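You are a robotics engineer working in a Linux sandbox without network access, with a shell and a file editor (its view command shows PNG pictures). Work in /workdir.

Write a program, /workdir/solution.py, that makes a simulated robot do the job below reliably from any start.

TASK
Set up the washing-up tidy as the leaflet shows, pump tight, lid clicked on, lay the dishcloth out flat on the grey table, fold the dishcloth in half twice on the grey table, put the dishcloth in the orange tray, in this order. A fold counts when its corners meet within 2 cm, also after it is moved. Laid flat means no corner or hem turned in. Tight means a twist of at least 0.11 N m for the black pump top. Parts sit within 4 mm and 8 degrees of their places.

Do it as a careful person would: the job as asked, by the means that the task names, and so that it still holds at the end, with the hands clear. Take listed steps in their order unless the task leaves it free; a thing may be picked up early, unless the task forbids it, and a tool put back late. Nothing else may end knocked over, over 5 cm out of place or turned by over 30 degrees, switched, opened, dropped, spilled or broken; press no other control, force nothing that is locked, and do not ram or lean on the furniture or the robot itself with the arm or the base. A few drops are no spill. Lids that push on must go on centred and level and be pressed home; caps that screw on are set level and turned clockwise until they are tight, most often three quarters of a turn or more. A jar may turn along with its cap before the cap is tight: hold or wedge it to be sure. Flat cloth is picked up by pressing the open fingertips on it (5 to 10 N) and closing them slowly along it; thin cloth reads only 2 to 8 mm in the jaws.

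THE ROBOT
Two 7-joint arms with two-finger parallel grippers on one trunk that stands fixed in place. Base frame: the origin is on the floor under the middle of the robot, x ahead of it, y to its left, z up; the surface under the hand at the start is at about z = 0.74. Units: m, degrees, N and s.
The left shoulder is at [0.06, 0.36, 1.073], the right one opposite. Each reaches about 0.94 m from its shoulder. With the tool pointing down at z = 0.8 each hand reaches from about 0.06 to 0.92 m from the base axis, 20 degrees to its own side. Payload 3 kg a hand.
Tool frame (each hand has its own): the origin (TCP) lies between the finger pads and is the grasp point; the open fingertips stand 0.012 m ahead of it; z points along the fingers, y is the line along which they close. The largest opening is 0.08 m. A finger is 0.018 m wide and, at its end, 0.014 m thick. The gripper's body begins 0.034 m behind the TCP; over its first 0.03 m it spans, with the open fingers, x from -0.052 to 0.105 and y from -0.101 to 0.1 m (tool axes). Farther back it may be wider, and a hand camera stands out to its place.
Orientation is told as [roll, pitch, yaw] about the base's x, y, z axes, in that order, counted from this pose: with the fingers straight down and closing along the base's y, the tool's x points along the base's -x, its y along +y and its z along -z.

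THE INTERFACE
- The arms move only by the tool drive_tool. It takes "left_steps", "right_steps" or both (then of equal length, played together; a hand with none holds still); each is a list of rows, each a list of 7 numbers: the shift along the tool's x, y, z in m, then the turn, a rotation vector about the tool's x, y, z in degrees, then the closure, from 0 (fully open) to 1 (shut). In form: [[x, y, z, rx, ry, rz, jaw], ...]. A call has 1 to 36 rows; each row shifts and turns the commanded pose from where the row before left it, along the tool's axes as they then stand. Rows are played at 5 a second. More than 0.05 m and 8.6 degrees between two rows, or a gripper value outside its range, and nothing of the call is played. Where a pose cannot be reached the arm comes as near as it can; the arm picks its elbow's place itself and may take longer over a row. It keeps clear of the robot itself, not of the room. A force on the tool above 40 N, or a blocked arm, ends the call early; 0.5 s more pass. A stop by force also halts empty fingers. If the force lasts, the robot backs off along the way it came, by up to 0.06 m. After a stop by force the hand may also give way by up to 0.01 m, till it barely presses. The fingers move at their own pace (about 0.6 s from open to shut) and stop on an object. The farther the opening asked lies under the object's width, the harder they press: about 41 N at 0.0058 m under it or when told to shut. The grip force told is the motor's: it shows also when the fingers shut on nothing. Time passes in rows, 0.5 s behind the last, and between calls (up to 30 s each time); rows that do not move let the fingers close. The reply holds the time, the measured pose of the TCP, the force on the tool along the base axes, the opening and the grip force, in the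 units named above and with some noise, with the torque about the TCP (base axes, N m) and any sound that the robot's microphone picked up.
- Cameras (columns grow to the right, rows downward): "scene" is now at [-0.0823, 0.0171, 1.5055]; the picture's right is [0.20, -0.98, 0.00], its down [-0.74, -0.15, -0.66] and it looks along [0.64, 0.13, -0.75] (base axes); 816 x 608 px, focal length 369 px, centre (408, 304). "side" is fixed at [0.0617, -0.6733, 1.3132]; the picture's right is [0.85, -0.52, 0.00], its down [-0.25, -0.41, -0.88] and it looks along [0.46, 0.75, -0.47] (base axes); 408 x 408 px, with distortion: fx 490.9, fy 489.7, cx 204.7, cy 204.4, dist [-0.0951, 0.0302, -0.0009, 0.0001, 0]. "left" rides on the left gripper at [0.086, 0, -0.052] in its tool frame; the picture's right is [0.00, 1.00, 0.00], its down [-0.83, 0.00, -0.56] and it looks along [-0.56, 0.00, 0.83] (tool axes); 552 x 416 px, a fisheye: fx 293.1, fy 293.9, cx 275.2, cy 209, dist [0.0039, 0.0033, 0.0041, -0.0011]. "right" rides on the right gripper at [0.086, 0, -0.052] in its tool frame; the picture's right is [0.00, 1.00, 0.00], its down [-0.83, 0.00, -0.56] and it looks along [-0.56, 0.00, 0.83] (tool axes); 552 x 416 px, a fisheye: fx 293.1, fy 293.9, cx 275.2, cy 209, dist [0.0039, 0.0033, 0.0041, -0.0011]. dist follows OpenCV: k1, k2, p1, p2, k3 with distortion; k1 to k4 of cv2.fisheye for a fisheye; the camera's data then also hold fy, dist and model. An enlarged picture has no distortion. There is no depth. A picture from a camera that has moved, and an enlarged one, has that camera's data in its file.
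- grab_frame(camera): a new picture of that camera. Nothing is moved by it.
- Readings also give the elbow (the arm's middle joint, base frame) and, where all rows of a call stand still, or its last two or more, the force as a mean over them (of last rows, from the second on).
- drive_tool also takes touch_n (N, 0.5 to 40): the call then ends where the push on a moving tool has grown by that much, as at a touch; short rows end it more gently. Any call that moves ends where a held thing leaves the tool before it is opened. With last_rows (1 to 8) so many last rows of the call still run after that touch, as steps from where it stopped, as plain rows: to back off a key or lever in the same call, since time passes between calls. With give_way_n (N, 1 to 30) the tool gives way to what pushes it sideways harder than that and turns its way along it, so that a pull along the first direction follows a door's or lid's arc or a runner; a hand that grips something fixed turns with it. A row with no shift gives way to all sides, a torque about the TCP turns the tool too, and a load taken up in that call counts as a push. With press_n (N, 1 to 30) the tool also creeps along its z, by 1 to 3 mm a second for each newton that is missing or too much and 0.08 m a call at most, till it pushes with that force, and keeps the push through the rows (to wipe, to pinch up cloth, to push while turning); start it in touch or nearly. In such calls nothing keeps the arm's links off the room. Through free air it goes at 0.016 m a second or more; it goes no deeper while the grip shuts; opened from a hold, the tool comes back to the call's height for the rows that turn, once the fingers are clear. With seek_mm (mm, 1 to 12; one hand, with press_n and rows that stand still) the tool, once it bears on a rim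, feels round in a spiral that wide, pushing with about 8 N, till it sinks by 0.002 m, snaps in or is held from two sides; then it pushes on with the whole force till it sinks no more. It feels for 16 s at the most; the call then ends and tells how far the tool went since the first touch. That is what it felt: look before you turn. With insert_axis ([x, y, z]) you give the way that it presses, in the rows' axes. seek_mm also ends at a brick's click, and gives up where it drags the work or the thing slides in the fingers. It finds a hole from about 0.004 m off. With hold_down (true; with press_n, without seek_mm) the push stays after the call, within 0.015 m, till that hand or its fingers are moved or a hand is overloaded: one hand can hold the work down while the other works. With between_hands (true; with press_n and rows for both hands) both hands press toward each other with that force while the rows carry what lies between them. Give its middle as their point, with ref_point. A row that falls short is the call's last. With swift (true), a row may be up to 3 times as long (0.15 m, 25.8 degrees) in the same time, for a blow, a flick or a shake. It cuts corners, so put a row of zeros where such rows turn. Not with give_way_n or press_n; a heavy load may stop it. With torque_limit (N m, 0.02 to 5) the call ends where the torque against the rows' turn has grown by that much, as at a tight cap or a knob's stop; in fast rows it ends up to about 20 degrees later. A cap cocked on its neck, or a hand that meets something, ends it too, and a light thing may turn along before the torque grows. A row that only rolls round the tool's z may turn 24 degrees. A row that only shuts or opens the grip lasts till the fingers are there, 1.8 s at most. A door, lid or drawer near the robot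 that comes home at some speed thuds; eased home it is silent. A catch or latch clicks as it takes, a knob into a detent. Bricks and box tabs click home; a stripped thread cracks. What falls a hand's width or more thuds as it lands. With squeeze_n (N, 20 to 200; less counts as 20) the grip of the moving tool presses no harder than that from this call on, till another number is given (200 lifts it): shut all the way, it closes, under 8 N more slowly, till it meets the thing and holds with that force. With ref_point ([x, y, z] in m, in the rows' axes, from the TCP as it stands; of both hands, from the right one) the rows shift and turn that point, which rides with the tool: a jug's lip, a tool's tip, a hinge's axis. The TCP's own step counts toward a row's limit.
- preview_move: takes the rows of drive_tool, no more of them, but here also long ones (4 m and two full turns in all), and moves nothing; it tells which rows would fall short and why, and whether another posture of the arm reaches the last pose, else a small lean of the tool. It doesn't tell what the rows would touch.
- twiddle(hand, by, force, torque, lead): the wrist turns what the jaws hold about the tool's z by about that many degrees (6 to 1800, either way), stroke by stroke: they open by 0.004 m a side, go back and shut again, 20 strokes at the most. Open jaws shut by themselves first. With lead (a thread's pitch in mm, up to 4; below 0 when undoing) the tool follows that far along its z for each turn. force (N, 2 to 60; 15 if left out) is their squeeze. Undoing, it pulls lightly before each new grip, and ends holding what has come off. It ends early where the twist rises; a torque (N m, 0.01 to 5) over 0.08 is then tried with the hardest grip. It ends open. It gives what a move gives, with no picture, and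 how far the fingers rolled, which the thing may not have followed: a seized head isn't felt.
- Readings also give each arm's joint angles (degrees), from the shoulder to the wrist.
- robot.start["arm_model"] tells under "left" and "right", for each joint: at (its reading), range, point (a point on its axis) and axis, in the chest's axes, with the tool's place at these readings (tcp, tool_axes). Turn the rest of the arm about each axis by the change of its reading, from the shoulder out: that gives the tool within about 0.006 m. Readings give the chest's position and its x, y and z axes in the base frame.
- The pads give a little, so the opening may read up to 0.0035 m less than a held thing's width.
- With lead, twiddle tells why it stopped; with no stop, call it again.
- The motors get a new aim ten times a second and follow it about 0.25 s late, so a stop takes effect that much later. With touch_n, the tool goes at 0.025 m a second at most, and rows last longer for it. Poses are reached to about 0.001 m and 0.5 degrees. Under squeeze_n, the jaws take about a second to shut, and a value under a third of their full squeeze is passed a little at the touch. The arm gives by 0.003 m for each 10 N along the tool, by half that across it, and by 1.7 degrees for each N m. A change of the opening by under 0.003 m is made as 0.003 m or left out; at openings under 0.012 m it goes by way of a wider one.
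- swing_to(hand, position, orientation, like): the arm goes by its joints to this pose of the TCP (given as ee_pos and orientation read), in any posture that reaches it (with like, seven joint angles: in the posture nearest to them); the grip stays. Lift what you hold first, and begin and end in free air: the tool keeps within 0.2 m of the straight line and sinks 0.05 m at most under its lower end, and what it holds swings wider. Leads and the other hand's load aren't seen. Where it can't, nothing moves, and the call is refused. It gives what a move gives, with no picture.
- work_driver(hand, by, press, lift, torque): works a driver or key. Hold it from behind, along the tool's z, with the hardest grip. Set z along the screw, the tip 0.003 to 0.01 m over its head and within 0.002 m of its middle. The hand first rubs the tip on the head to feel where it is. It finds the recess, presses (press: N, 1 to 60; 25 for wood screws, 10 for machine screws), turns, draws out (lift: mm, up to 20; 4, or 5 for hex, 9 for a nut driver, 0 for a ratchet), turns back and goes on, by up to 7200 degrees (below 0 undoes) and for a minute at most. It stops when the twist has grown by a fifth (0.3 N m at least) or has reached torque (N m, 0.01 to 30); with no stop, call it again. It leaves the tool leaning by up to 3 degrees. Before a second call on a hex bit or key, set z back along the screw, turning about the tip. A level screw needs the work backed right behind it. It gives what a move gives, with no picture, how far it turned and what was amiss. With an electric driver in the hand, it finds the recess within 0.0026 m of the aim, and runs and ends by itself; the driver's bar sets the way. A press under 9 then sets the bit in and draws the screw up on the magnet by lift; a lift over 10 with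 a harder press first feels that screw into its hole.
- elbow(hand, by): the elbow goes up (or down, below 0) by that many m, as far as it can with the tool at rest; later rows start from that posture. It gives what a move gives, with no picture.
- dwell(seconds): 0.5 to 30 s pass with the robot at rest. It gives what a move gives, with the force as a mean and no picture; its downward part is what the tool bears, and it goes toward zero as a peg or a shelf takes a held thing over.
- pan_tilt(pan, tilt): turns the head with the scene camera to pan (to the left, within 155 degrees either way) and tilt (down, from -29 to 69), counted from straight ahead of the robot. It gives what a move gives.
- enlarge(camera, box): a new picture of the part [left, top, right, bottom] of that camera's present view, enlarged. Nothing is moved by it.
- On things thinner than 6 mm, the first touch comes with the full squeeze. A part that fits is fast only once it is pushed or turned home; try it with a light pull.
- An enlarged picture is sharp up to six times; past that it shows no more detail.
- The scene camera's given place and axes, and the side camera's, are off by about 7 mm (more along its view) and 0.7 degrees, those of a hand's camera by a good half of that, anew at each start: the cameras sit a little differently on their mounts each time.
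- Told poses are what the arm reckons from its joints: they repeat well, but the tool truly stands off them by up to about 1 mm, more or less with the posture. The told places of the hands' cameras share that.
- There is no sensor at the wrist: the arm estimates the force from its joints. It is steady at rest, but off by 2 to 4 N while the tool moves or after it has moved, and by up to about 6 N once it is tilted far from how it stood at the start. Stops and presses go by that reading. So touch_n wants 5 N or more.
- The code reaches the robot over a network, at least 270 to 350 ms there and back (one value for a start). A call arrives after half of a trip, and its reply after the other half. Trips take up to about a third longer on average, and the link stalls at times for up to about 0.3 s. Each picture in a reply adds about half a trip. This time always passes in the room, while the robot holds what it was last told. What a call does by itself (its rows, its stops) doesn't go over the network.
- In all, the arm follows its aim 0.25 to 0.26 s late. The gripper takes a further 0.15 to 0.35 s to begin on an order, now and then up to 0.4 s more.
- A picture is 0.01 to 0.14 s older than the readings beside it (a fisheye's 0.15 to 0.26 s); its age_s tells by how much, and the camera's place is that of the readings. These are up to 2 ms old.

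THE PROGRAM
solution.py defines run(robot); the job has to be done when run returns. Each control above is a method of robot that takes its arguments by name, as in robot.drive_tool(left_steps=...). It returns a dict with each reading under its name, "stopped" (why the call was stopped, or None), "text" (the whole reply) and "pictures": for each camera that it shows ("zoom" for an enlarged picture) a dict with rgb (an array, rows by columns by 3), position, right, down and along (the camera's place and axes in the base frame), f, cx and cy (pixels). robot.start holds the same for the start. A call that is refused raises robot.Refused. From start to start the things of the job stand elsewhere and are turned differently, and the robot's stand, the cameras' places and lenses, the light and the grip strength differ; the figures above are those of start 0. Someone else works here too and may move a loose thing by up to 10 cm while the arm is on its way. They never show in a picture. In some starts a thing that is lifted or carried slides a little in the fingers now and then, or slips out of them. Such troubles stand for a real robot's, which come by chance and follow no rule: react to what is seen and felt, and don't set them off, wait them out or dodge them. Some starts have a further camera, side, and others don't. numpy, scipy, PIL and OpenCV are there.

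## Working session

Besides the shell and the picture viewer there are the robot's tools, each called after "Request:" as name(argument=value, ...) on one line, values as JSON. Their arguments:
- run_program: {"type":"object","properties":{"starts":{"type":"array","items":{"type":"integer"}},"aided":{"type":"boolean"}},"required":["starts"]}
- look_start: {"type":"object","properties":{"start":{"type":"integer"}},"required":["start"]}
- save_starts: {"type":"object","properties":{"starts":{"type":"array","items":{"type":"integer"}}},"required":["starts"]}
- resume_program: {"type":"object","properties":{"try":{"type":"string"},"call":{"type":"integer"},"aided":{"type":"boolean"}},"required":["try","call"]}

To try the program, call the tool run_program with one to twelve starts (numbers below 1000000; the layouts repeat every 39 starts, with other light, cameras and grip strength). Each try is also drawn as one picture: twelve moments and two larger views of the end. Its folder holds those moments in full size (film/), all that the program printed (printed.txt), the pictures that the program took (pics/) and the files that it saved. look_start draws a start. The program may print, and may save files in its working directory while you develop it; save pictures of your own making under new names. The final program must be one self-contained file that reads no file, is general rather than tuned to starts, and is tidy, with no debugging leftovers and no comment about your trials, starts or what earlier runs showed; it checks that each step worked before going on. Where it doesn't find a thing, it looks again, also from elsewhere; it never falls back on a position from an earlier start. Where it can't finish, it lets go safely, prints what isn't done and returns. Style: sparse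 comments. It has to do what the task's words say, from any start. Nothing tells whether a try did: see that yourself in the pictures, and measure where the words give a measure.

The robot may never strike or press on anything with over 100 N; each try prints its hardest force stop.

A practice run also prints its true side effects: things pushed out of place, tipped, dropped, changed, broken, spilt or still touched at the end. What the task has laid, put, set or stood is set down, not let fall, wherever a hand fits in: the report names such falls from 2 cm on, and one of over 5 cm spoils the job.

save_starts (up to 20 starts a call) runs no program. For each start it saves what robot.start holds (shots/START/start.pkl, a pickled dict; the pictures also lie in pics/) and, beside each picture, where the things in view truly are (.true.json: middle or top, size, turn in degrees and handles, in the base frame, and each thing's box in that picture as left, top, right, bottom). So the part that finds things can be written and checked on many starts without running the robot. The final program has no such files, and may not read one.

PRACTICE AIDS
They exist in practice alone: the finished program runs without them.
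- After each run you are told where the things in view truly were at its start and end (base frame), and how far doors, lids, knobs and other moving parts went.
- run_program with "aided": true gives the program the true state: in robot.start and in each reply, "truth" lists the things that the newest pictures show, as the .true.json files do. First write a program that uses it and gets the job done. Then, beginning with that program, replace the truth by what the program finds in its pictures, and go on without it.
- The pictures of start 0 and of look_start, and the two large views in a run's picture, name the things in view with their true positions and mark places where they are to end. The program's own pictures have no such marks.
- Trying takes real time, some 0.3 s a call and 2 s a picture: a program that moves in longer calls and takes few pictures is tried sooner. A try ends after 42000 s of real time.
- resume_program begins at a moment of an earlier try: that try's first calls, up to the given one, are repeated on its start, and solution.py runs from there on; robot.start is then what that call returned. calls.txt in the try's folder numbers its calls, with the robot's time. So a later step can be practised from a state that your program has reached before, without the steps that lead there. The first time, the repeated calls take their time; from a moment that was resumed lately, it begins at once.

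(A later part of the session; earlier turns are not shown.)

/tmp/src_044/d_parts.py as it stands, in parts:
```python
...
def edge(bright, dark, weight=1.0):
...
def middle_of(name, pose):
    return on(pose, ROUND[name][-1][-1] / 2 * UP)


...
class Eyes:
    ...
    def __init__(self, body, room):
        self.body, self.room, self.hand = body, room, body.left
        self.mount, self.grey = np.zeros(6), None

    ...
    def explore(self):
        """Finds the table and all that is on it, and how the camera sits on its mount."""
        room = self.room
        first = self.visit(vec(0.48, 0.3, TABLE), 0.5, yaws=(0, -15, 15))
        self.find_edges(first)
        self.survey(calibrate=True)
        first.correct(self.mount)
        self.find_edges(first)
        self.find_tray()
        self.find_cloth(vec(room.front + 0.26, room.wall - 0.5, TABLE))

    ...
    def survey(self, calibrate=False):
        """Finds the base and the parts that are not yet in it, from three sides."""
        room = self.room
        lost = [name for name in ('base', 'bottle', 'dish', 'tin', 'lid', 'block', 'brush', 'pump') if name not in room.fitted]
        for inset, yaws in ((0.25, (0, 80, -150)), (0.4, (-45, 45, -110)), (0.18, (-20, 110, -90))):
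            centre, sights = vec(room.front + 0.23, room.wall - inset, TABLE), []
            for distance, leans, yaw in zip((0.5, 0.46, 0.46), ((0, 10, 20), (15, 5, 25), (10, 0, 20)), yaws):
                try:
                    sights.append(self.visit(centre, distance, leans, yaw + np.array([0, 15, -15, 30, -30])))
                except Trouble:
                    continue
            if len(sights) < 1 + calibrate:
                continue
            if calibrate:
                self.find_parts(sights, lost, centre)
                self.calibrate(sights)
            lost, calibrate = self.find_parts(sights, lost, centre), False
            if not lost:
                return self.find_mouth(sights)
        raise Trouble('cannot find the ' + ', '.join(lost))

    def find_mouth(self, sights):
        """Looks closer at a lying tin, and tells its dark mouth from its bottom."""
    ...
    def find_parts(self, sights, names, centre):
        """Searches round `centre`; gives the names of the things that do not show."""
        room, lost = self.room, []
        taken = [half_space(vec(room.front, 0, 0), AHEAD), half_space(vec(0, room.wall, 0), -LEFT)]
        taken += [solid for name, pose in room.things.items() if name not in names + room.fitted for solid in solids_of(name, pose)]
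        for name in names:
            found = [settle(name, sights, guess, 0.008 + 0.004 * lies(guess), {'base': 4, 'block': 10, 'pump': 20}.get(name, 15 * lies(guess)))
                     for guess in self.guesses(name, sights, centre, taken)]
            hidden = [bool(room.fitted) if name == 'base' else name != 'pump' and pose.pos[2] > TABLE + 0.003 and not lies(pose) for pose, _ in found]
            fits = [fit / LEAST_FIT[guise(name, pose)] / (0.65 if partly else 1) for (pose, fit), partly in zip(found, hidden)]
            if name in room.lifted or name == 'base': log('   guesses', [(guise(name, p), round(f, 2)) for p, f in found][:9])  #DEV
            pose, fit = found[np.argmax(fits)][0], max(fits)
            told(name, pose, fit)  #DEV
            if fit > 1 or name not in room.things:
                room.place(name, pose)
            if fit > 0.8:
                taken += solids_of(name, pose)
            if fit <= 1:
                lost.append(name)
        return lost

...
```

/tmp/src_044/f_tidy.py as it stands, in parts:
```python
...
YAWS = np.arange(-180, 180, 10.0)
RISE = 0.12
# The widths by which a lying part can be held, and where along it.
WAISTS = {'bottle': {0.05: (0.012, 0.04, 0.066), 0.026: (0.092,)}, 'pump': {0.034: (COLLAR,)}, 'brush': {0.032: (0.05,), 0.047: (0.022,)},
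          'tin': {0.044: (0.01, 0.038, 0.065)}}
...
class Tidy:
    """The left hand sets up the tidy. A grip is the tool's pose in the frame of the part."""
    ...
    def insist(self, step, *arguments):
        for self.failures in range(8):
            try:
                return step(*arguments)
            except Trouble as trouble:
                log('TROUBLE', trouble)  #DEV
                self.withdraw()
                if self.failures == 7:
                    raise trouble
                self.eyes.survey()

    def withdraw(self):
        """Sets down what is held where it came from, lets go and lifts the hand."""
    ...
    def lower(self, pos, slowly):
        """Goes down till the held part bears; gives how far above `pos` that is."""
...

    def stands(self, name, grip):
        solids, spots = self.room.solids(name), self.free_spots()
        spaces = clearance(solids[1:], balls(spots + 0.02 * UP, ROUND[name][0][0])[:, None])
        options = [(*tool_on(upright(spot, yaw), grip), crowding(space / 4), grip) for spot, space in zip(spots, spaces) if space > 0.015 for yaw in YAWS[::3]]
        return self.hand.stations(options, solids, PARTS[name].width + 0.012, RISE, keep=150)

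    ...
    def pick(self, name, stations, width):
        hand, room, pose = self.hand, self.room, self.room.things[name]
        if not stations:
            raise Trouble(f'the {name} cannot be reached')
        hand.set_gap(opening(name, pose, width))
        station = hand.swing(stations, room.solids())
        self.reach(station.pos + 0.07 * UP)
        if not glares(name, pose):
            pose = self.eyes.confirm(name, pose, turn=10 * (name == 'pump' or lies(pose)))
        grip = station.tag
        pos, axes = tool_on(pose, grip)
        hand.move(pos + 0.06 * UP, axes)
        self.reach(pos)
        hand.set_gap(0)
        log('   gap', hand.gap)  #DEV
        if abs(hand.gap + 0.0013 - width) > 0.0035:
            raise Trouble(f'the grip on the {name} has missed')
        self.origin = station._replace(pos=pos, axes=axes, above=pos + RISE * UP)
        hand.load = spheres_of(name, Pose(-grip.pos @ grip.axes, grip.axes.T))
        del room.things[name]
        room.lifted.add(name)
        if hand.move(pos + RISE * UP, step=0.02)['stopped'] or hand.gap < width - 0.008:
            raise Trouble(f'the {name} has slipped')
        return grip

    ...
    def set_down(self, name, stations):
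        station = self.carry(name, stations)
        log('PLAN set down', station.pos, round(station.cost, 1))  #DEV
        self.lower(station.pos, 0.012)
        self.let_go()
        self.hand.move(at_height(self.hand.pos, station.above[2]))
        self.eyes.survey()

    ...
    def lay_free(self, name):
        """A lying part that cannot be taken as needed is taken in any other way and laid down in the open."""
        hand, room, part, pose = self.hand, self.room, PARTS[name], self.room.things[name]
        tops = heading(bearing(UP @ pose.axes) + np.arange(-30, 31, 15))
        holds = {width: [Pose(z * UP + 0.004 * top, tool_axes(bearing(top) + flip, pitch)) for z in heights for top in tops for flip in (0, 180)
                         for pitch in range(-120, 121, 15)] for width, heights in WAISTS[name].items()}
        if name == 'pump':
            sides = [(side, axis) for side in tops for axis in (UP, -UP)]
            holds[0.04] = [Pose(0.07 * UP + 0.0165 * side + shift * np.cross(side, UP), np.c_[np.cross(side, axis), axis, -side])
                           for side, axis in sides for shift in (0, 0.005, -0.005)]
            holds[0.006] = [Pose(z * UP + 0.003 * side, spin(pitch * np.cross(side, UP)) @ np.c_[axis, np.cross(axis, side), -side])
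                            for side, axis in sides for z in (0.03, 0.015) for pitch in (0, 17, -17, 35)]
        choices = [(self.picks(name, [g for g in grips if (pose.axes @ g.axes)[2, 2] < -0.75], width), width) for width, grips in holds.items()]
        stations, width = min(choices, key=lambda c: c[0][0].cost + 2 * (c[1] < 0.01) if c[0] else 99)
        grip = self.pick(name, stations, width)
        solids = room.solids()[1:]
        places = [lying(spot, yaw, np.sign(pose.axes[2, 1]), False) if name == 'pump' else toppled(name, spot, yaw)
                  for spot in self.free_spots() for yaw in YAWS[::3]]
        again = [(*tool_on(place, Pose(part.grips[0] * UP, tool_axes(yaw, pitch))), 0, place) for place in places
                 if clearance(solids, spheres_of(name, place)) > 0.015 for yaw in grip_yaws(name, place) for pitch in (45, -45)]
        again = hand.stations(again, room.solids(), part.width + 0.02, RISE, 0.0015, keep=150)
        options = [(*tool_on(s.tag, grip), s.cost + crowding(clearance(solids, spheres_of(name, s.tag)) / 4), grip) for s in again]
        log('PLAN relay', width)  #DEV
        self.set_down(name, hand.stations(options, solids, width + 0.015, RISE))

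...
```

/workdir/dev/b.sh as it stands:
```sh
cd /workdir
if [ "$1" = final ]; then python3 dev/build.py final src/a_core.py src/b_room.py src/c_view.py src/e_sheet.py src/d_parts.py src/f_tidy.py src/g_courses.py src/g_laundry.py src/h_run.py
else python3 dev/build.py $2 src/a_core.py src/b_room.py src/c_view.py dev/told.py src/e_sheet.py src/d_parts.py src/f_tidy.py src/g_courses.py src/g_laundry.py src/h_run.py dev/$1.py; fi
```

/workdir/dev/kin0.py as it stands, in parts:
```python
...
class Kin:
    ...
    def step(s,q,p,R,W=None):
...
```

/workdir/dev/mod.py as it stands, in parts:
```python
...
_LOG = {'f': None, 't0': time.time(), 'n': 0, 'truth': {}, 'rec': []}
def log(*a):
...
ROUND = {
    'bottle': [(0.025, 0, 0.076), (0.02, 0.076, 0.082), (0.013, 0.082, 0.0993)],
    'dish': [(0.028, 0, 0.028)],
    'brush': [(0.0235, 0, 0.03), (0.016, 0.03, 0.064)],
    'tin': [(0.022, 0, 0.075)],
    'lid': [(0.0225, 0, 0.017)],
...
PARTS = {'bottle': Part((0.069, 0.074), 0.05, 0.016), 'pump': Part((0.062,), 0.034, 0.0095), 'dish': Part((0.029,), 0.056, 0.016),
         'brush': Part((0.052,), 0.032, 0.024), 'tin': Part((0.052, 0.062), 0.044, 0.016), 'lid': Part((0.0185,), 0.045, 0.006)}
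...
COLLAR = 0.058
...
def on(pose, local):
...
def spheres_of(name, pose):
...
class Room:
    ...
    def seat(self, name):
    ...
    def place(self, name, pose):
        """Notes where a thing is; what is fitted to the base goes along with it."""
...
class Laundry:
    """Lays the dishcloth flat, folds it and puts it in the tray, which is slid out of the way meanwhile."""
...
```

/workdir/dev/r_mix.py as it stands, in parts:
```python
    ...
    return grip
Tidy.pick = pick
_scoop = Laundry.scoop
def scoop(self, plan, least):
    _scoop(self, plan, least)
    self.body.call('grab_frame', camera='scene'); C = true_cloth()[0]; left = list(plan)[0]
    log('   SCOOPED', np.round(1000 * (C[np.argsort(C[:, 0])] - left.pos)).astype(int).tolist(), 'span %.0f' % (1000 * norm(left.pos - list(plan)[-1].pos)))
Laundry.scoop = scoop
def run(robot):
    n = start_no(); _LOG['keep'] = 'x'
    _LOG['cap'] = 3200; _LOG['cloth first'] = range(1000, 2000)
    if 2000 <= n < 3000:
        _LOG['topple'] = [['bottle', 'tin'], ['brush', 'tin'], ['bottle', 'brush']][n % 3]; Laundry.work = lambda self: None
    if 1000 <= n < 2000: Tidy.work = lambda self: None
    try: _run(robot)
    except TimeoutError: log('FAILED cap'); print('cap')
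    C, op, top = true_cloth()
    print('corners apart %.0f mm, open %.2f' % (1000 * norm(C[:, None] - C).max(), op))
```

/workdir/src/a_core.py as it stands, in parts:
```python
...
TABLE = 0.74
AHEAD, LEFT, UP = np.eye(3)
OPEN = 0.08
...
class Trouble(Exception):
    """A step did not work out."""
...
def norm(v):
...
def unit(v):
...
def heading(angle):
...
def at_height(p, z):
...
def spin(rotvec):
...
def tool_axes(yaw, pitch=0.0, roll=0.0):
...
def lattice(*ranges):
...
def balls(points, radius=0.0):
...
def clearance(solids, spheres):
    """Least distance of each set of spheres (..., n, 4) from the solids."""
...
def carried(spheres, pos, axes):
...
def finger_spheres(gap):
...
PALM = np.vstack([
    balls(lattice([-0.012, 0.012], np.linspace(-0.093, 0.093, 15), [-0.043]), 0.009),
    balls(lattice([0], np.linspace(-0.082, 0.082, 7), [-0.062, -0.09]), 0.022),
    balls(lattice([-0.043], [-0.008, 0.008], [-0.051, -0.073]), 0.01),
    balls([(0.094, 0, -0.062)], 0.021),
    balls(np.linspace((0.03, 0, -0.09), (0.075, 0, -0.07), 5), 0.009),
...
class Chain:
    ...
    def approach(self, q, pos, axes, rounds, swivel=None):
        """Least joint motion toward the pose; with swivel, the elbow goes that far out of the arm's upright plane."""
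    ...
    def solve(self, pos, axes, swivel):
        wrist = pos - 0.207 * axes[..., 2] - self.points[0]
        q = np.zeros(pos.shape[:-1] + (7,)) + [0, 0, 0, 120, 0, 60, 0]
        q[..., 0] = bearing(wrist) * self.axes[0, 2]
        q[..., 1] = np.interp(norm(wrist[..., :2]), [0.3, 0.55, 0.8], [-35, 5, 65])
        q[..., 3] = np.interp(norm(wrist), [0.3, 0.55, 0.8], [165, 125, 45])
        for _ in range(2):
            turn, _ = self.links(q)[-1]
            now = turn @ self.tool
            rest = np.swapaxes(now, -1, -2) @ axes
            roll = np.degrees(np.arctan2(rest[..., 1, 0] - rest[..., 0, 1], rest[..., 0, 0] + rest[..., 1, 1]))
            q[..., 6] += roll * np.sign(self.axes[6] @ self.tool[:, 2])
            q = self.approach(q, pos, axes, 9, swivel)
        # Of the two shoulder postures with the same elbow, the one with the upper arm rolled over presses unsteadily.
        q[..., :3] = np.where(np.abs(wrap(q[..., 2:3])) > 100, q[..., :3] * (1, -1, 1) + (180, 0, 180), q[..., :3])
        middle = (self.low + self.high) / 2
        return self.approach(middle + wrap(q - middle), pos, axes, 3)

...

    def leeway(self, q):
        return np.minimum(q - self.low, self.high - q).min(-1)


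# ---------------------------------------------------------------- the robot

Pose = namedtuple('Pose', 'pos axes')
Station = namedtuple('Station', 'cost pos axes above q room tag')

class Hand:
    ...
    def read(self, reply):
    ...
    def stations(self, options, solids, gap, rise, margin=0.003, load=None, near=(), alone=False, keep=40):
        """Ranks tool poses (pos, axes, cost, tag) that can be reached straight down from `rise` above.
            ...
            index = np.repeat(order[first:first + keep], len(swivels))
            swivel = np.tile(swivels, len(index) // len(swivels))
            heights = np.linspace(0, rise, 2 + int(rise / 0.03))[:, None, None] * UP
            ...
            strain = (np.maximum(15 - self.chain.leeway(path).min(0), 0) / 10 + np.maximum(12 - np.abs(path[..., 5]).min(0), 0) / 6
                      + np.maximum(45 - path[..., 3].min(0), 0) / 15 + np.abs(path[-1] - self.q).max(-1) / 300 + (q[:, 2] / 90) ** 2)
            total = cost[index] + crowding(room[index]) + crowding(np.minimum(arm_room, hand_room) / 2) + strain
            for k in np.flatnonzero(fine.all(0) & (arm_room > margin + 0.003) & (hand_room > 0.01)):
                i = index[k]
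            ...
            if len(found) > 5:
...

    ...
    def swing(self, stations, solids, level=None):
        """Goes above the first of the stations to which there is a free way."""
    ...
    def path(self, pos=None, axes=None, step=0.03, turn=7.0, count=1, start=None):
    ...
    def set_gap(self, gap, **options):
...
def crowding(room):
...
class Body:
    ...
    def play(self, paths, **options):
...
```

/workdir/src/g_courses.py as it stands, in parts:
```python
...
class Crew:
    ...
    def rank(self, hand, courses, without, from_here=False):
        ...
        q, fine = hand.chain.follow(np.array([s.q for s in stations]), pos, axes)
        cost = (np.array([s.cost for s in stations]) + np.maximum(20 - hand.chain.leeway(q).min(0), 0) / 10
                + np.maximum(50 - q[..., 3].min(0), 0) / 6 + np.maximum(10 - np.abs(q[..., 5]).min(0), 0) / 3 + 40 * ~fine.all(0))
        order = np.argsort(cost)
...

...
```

```bash
cd /workdir; rm -rf /tmp/src_046; cp -r src /tmp/src_046; python3 - <<'E'
import re
def sub(f,a,b,c=1):
    s=open(f).read(); assert s.count(a)>=1,(f,a); open(f,'w').write(s.replace(a,b) if c==0 else s.replace(a,b,c))
A='src/a_core.py'
sub(A,"        # Of the two shoulder postures with the same elbow, the one with the upper arm rolled over presses unsteadily.\n","        # Of the two shoulder postures with the same elbow, take the one whose upper arm is not rolled over.\n")
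sub(A,"""    def leeway(self, q):
        return np.minimum(q - self.low, self.high - q).min(-1)
""","""    def leeway(self, q):
        return np.minimum(q - self.low, self.high - q).min(-1)

    def unsteadiness(self, q):
        \"\"\"Where the joints turn far for a little height, the arm misjudges its force and chatters in contact.\"\"\"
        pos, axes = self.pose(q)
        return np.maximum(norm(self.approach(q, pos + 0.001 * UP, axes, 1) - q) - 0.33, 0)
""")
sub(A,"""                      + np.maximum(45 - path[..., 3].min(0), 0) / 15 + np.abs(path[-1] - self.q).max(-1) / 300 + (q[:, 2] / 90) ** 2)""",
"""                      + np.maximum(45 - path[..., 3].min(0), 0) / 15 + np.abs(path[-1] - self.q).max(-1) / 300 + (q[:, 2] / 90) ** 2
                      + 6 * self.chain.unsteadiness(q))""")
G='src/g_courses.py'
sub(G,"""        cost = (np.array([s.cost for s in stations]) + np.maximum(20 - hand.chain.leeway(q).min(0), 0) / 10
""","""        bears = (pos[..., 2] < TABLE + 0.015) & (pos[..., 0] > self.room.front + 0.04)
        cost = (np.array([s.cost for s in stations]) + np.maximum(20 - hand.chain.leeway(q).min(0), 0) / 10 + 300 * (bears * hand.chain.unsteadiness(q)).max(0) ** 2
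""")
D='src/d_parts.py'
sub(D,"""    return on(pose, ROUND[name][-1][-1] / 2 * UP)""","""    return on(pose, (COLLAR if name == 'pump' else ROUND[name][-1][-1] / 2) * UP)""")
sub(D,"self.mount, self.grey = np.zeros(6), None","self.mount, self.grey, self.fits = np.zeros(6), None, {}")
sub(D,"""        room = self.room
        lost = [name for name in ('base',""","""        room, self.fits = self.room, {}
        lost = [name for name in ('base',""")
sub(D,"""                return self.find_mouth(sights)
""","""                return self.find_mouth(sights)
            if room.lifted:
                room.lifted.update(lost)
""")
sub(D,"""            if fit > 1 or name not in room.things:
                room.place(name, pose)
""","""            if fit > min(self.fits.get(name, -9), 1):
                room.place(name, pose)
                self.fits[name] = fit
""")
F='src/f_tidy.py'
sub(F,"""        for self.failures in range(8):
            try:
                return step(*arguments)
            except Trouble as trouble:
                log('TROUBLE', trouble)  #DEV
                self.withdraw()
                if self.failures == 7:
                    raise trouble
                self.eyes.survey()
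""","""        for self.failures in range(ATTEMPTS):
            try:
                return step(*arguments)
            except Trouble as trouble:
                log('TROUBLE', trouble)  #DEV
                self.withdraw()
                if self.failures == ATTEMPTS - 1:
                    raise trouble
                self.take_stock()

    def take_stock(self):
        \"\"\"Surveys the table. A part that shows in none of its usual poses is dragged, so that it falls into one.\"\"\"
        for _ in range(3):
            with suppress(Trouble):
                return self.eyes.survey()
            with suppress(Trouble):
                self.coax(min(PARTS, key=lambda name: self.eyes.fits.get(name, 9)))
        self.eyes.survey()

    def coax(self, name):
        \"\"\"Drags a part toward the open under the shut fingertips.\"\"\"
        hand, room, pose = self.hand, self.room, self.room.things[name]
        solids, body = room.solids(name), spheres_of(name, pose)
        crest, shifts = at_height(middle_of(name, pose), body[:, 2].max()), 0.06 * heading(np.arange(0, 360, 15))
        spaces = clearance(solids[1:], carried(body, np.linspace(0, 1, 5)[:, None, None] * shifts, np.eye(3)))
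        costs = (400 * np.maximum(np.minimum(spaces[0], 0.003) - spaces.min(0), 0) + 60 * np.maximum(room.front + 0.12 - (crest + shifts)[:, 0], 0)
                 - 60 * clearance(solids[1:], balls(crest + shifts + 0.04 * UP)[:, None]) + self.random.uniform(0, 1 + self.failures / 3, len(shifts)))
        options = []
        for yaw, pitch in lattice(YAWS[::2], (0, 15, -15, 30, -30, 45, -45)):
            axes = tool_axes(yaw, pitch)
            pos = crest - 0.012 * axes[:, 2] + 0.009 * abs(axes[2, 0]) * UP - 0.1 * shifts
            free = clearance(solids, carried(np.vstack([PALM, finger_spheres(0)]), pos + shifts, axes)) > 0.004
            options += [(p, axes, cost + abs(pitch) / 15, shift) for p, cost, shift in zip(pos[free], costs[free], shifts[free])]
        hand.set_gap(0)
        station = hand.swing(hand.stations(options, solids, 0, RISE), room.solids())
        log('COAX', name, crest, station.tag, round(station.cost, 1))  #DEV
        if self.lower(station.pos - 0.012 * UP, 0.035) > -0.004:
            hand.move(hand.pos - 0.002 * UP)
            hand.move(hand.aim.pos + station.tag, step=0.004, touch_n=14)
        hand.move(at_height(hand.pos, station.above[2]))
""")
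sub(F,"RISE = 0.12\n","RISE = 0.12\nATTEMPTS = 12\n")
sub(F,"""        if not stations:
            raise Trouble(f'the {name} cannot be reached')""","""        if not stations:
            self.coax(name)
            raise Trouble(f'the {name} cannot be reached')""")
sub(F,"""        self.hand.move(at_height(self.hand.pos, station.above[2]))
        self.eyes.survey()""","""        self.hand.move(at_height(self.hand.pos, station.above[2]))
        self.take_stock()""")
sub(F,"""crowding(space / 4), grip) for spot, space in zip(spots, spaces) if space > 0.015 for yaw in YAWS[::3]]""","""self.risk(spot, space), grip) for spot, space in zip(spots, spaces) if space > 0.015 for yaw in YAWS[::3]]""")
sub(F,"""s.cost + crowding(clearance(solids, spheres_of(name, s.tag)) / 4), grip) for s in again]""","""s.cost + self.risk(s.pos, clearance(solids, spheres_of(name, s.tag))), grip) for s in again]""")
sub(F,"""    def stands(self, name, grip):""","""    def risk(self, spot, space):
        \"\"\"A part is best put down well away from other things and from the table's edge.\"\"\"
        return crowding(space / 4) + 20 * max(self.room.front + 0.2 - spot[0], 0)

    def stands(self, name, grip):""")
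E
cat >> dev/r_mix.py <<'E'

E
python3 - <<'E'
f='/workdir/dev/r_mix.py'; s=open(f).read()
s=s.replace("Tidy.pick = pick\n","""Tidy.pick = pick
_move = Hand.move
def move(self, pos=None, axes=None, step=0.03, **options):
    tidy = _LOG.get('tidy')
    if tidy and step == 0.02 and tidy.origin and len(self.load) and self.side > 0:
        name = next(n for n in PARTS if n not in tidy.room.things)
        if name in _LOG['drop']:
            _LOG['drop'].remove(name); random = _LOG['random']; room = tidy.room
            own = np.vstack([PALM, finger_spheres(OPEN)])
            for k in range(200):
                tilt = spin(random.uniform(0, 20) * heading(random.uniform(0, 360))) @ self.aim.axes
                if k == 0: swing = random.uniform() < 0.45
                top = self.aim.pos + (RISE if swing else random.uniform(0.07, RISE)) * UP
                end = top + swing * random.uniform(0.1, 1) * at_height(room.seat(name) - top, 0)
                more = 0.04 * unit(end - top) if swing else 0.02 * UP
                if clearance(room.solids(), carried(np.vstack([own, self.load]), np.linspace(top, end + more, 12), tilt)).min() > 0.004: break
            else:
                tilt, end, more = self.aim.axes, top, 0.02 * UP
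            _move(self, top, step=0.02); way = self.path(end, tilt, 0.02)
            way += [(p, a, 0.0) for p, a, _ in self.path(end + more, count=2, start=way[-1])]
            self.body.play({self: way + way[-1:] * 2}); self.set_gap(OPEN)
            log('DROPPED', name, 'in swing' if swing else 'in lift', end)
            raise Trouble('dropped ' + name)
    return _move(self, pos, axes, step, **options)
Hand.move = move
_work = Tidy.work
def work(self):
    if _LOG.get('drop'): _LOG['tidy'] = self
    _work(self)
Tidy.work = work
""")
s=s.replace("    if 1000 <= n < 2000: Tidy","""    if 4000 <= n < 6000:
        _LOG['random'] = r = np.random.default_rng(n); Laundry.work = lambda self: None
        _LOG['drop'] = list(r.choice(list(PARTS), 4, replace=False, p=np.array([3, 2, 1.5, 3, 3, 1]) / 13.5)); log('WILL DROP', _LOG['drop'])
    if 1000 <= n < 2000: Tidy""")
open(f,'w').write(s)
E
sh dev/b.sh r_mix mod; sh dev/b.sh r_mix; cd dev; cat p4.py | head -60; cat p5.py
```

```text
"""Smoke test of the assembly code with a stand-in robot."""
from p1 import *
n=int(sys.argv[1]); true=layout(n)
class F2(Fake):
    width=0.03
    def reply(s):
        r=Fake.reply(s)
        if s.gap['left']<0.001: r['left_finger_gap']=F2.width-0.001
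        r['pictures']={**r['pictures'],'zoom':r['pictures']['left']}; return r
    def drive_tool(s,**kw):
        r=Fake.drive_tool(s,**kw)
        if s.gap['left']<0.001: r['left_finger_gap']=F2.width-0.001
        if 'touch_n' in kw and kw['touch_n']==6: pass
        return r
real_settle=mod.settle
real_scan=mod.scan; seen={}
def scan(name,*a,**k):
    if 'lying' in name: real_scan(name,*a,**k); return [toppled(name[6:],vec(0.5,0.15,0),150)]
    return [true.things[name]]
def settle(name,sights,pose,reach,turn=0.0):
    real_settle(name,sights,pose,reach,turn)
    if name in ('bottle','brush','tin') and lies(pose):
        seen[name]=seen.get(name,0)+1; return pose,5*(seen[name]<4)
    return pose,(2.0 if name.endswith('well') or pose.pos[2]<TABLE+.003 or any(p.axes[2,2]<.7 for p in [pose]) or reach!=0.008 else 0.1)
if len(sys.argv)>2: mod.scan=scan; mod.settle=settle
osd=Tidy.screw_down
def sd(self): F2.width=0.034; return osd(self)
Tidy.screw_down=sd
op=Tidy.pick
def pick(self,name,st,width): F2.width=width; return op(self,name,st,width)
Tidy.pick=pick
Tidy.lower=(lambda f:lambda s,p,sl:0*f(s,p,sl))(Tidy.lower)
mod.trace=lambda *a:None; mod.start_no=lambda:int(os.environ.get('S',117))
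t0=time.time(); mod.run(F2(n)); print(time.time()-t0)
"""Planning of the cloth steps on the saved layouts, with an ideal cloth."""
from p1 import *
class F3(Fake):
    def reply(s):
        r=Fake.reply(s)
        for n in ('left','right'):
            if s.gap[n]<0.001: r[n+'_finger_gap']=0.004
        return r
class Seen:
    def __init__(s,q): s.q=q; s.centre=q.mean(0); s.edge=q; s.share=1
    def quad(s):
        q=s.q[np.argsort(bearing(s.q-s.q.mean(0)))]; return np.roll(q,-(np.roll(q,-1,0)-q)[:,1].argmin(),0).copy()
    def near_side(s): return np.array([0,sides_of(s.quad())[0]])
class E(Eyes):
    def look(s,wide=False): return None
    def find_tray(s):
        s.visit(s.room.things['tray'].pos,0.5,(0,10,20,30,40,50),-45+np.array([0,15,-15,30,-30])); return s.room.things['tray']
    def find_cloth(s,centre):
        s.visit(centre,0.47,(0,10,20,30)); q=s.q
        s.room.cloth=balls(np.linspace(np.linspace(q[0],q[1],8),np.linspace(q[3],q[2],8),8).reshape(-1,3)+.011*UP,.02); return Seen(q)
class L(Laundry):
    def slide(s,start,end,turn=0.0,gap=0.07):
        Laundry.slide(s,start,end,turn,gap); s.eyes.q=end-0.003*unit(end-start)+(s.eyes.q-start)@spin(turn*UP).T
def assembled(n):
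    room=layout(n)
    if os.environ.get('MOVE'):
        r=np.random.default_rng(n+100*int(os.environ['MOVE'])); d=vec(r.choice([.241,.291,.341,.391,.441])-room.front,r.choice([.549,.599,.649])-room.wall,0)
        room.front+=d[0]; room.wall+=d[1]; room.things={k:Pose(p.pos+d,p.axes) for k,p in room.things.items()}; room.cloth[:,:3]+=d
    for name in PARTS:
        room.things[name]=upright(room.seat(name),bearing(room.things['base'].axes[:,0])-90); room.fitted.append(name)
    return room
def rect(front,y,length,width,yaw=0):
    return vec(front+.027+length/2,y,TABLE)+np.array([(-1,1,0),(-1,-1,0),(1,-1,0),(1,1,0)])*(length/2,width/2,0)@spin(yaw*UP).T
if __name__=='__main__':
  mod.trace=lambda *a:None
  out=[]
  mod.log=lambda *a: out.append(' '.join(map(str,a)).replace('   PLAN ','').replace('np.float64','').replace(', ',',')) if 'inset' in str(a[0]) or 'PLAN' in str(a[0]) and ('both' in a[0] or float(a[0].split()[-1])>4) else None
  for n in map(int,sys.argv[1:]):
   for length,width in (CLOTH[::-1],CLOTH):
    f=F3(n); body=Body(f); room=assembled(n); eyes=E(body,room); job=L(body,room,eyes); t0=time.process_time(); out.clear()
    try:
        job.home=eyes.find_tray()
        job.move_tray(upright((min(job.front+0.55,0.94),room.wall-0.789,TABLE),90))
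        eyes.q=rect(room.front,job.lane,length,width,3); job.centre=job.middle
        out.append('T'); job.turn_over(job.look()); quad=eyes.q=rect(room.front,job.lane,length,width)
        out.append('M'); job.smooth(job.look().quad(),(2,1),(3,0))
        if length<.3:
            out.append("W"); job.swivel(job.look().quad()); raise Trouble("end")
        for step in (job.fold,job.fold,job.stow):
            out.append(step.__name__[0].upper()); eyes.q=step(quad); quad=np.roll(job.check_shape(eyes.q),1,0)
    except Trouble as e: out.append('!!! %s'%e)
    print(n,'%.2f %.2f'%(room.front,room.wall),length,'t %.0f cpu %.0f'%(f.t,time.process_time()-t0),' | '.join(out),flush=True)
```

```bash
cd /workdir/dev; (python3 p5.py 8 1 12 > /tmp/p5.txt 2>&1 &) ; S=4017 timeout 550 python3 p4.py 0 x 2>&1 | grep -E "TROUBLE|DROP|COAX|DONE|FAILED|Error|Trace|line |^[0-9]" | cut -c1-200 | tail -30; cat /tmp/p5.txt | cut -c1-500
```

```text
WILL DROP [np.str_('pump'), np.str_('brush'), np.str_('dish'), np.str_('lid')]
DROPPED pump in lift [0.5868 0.3254 0.8387]
TROUBLE dropped pump
DROPPED dish in swing [0.5591 0.3273 0.8906]
TROUBLE dropped dish
DROPPED brush in lift [0.485  0.383  0.8899]
TROUBLE dropped brush
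DROPPED lid in swing [0.6545 0.2781 0.8785]
TROUBLE dropped lid
DONE setting up the tidy
DONE laying out, folding and stowing the dishcloth
48.235410928726196
8 0.24 0.60 0.33 t 311 cpu 8 T | both 14.4 (-90,(9,-2),0) (90,(-9,2),12) apart 0.010 |    inset 40 | M | F | both 11.8 (-90,(0,-11),25) (90,(0,11),25) apart 0.020 |    inset 40 | F | both 11.6 (-90,(-9,-9),25) (90,(0,11),25) apart 0.008 |    inset 27 | S
8 0.24 0.60 0.275 t 141 cpu 3 T | both 11.9 (-90,(9,-2),25) (90,(-9,2),25) apart 0.027 |    inset 40 | M | W | both 9.4 60 0 apart 0.087 | !!! end
1 0.29 0.55 0.33 t 303 cpu 9 T | both 50.2 (-90,(17,6),0) (90,(-25,-14),25) apart -0.085 | both 11.8 (-90,(9,-2),0) (90,(-9,2),12) apart 0.009 |    inset 33 | M | F | both 7.5 (-90,(0,-11),25) (90,(0,11),25) apart 0.036 |    inset 40 | F | both 7.6 (-90,(-9,-9),25) (90,(0,11),25) apart 0.008 |    inset 27 | S
1 0.29 0.55 0.275 t 138 cpu 3 T | both 9.0 (-90,(17,6),12) (90,(-9,2),25) apart 0.025 |    inset 40 | M | W | both 4.3 -120 -60 apart 0.078 | !!! end
12 0.44 0.55 0.33 t 291 cpu 8 T | both 7.7 (-90,(0,-11),0) (90,(0,0),0) apart 0.036 |    inset 40 | M | F | both 4.8 (-90,(0,-11),12) (90,(0,0),12) apart 0.062 |    inset 40 | F | both 5.6 (-90,(-9,-9),25) (90,(0,11),25) apart 0.008 |    inset 27 | S
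12 0.44 0.55 0.275 t 138 cpu 3 T | both 4.9 (-90,(0,0),12) (90,(-9,2),12) apart 0.065 |    inset 40 | M | W | both 1.2 -90 0 apart 0.048 | !!! end
```

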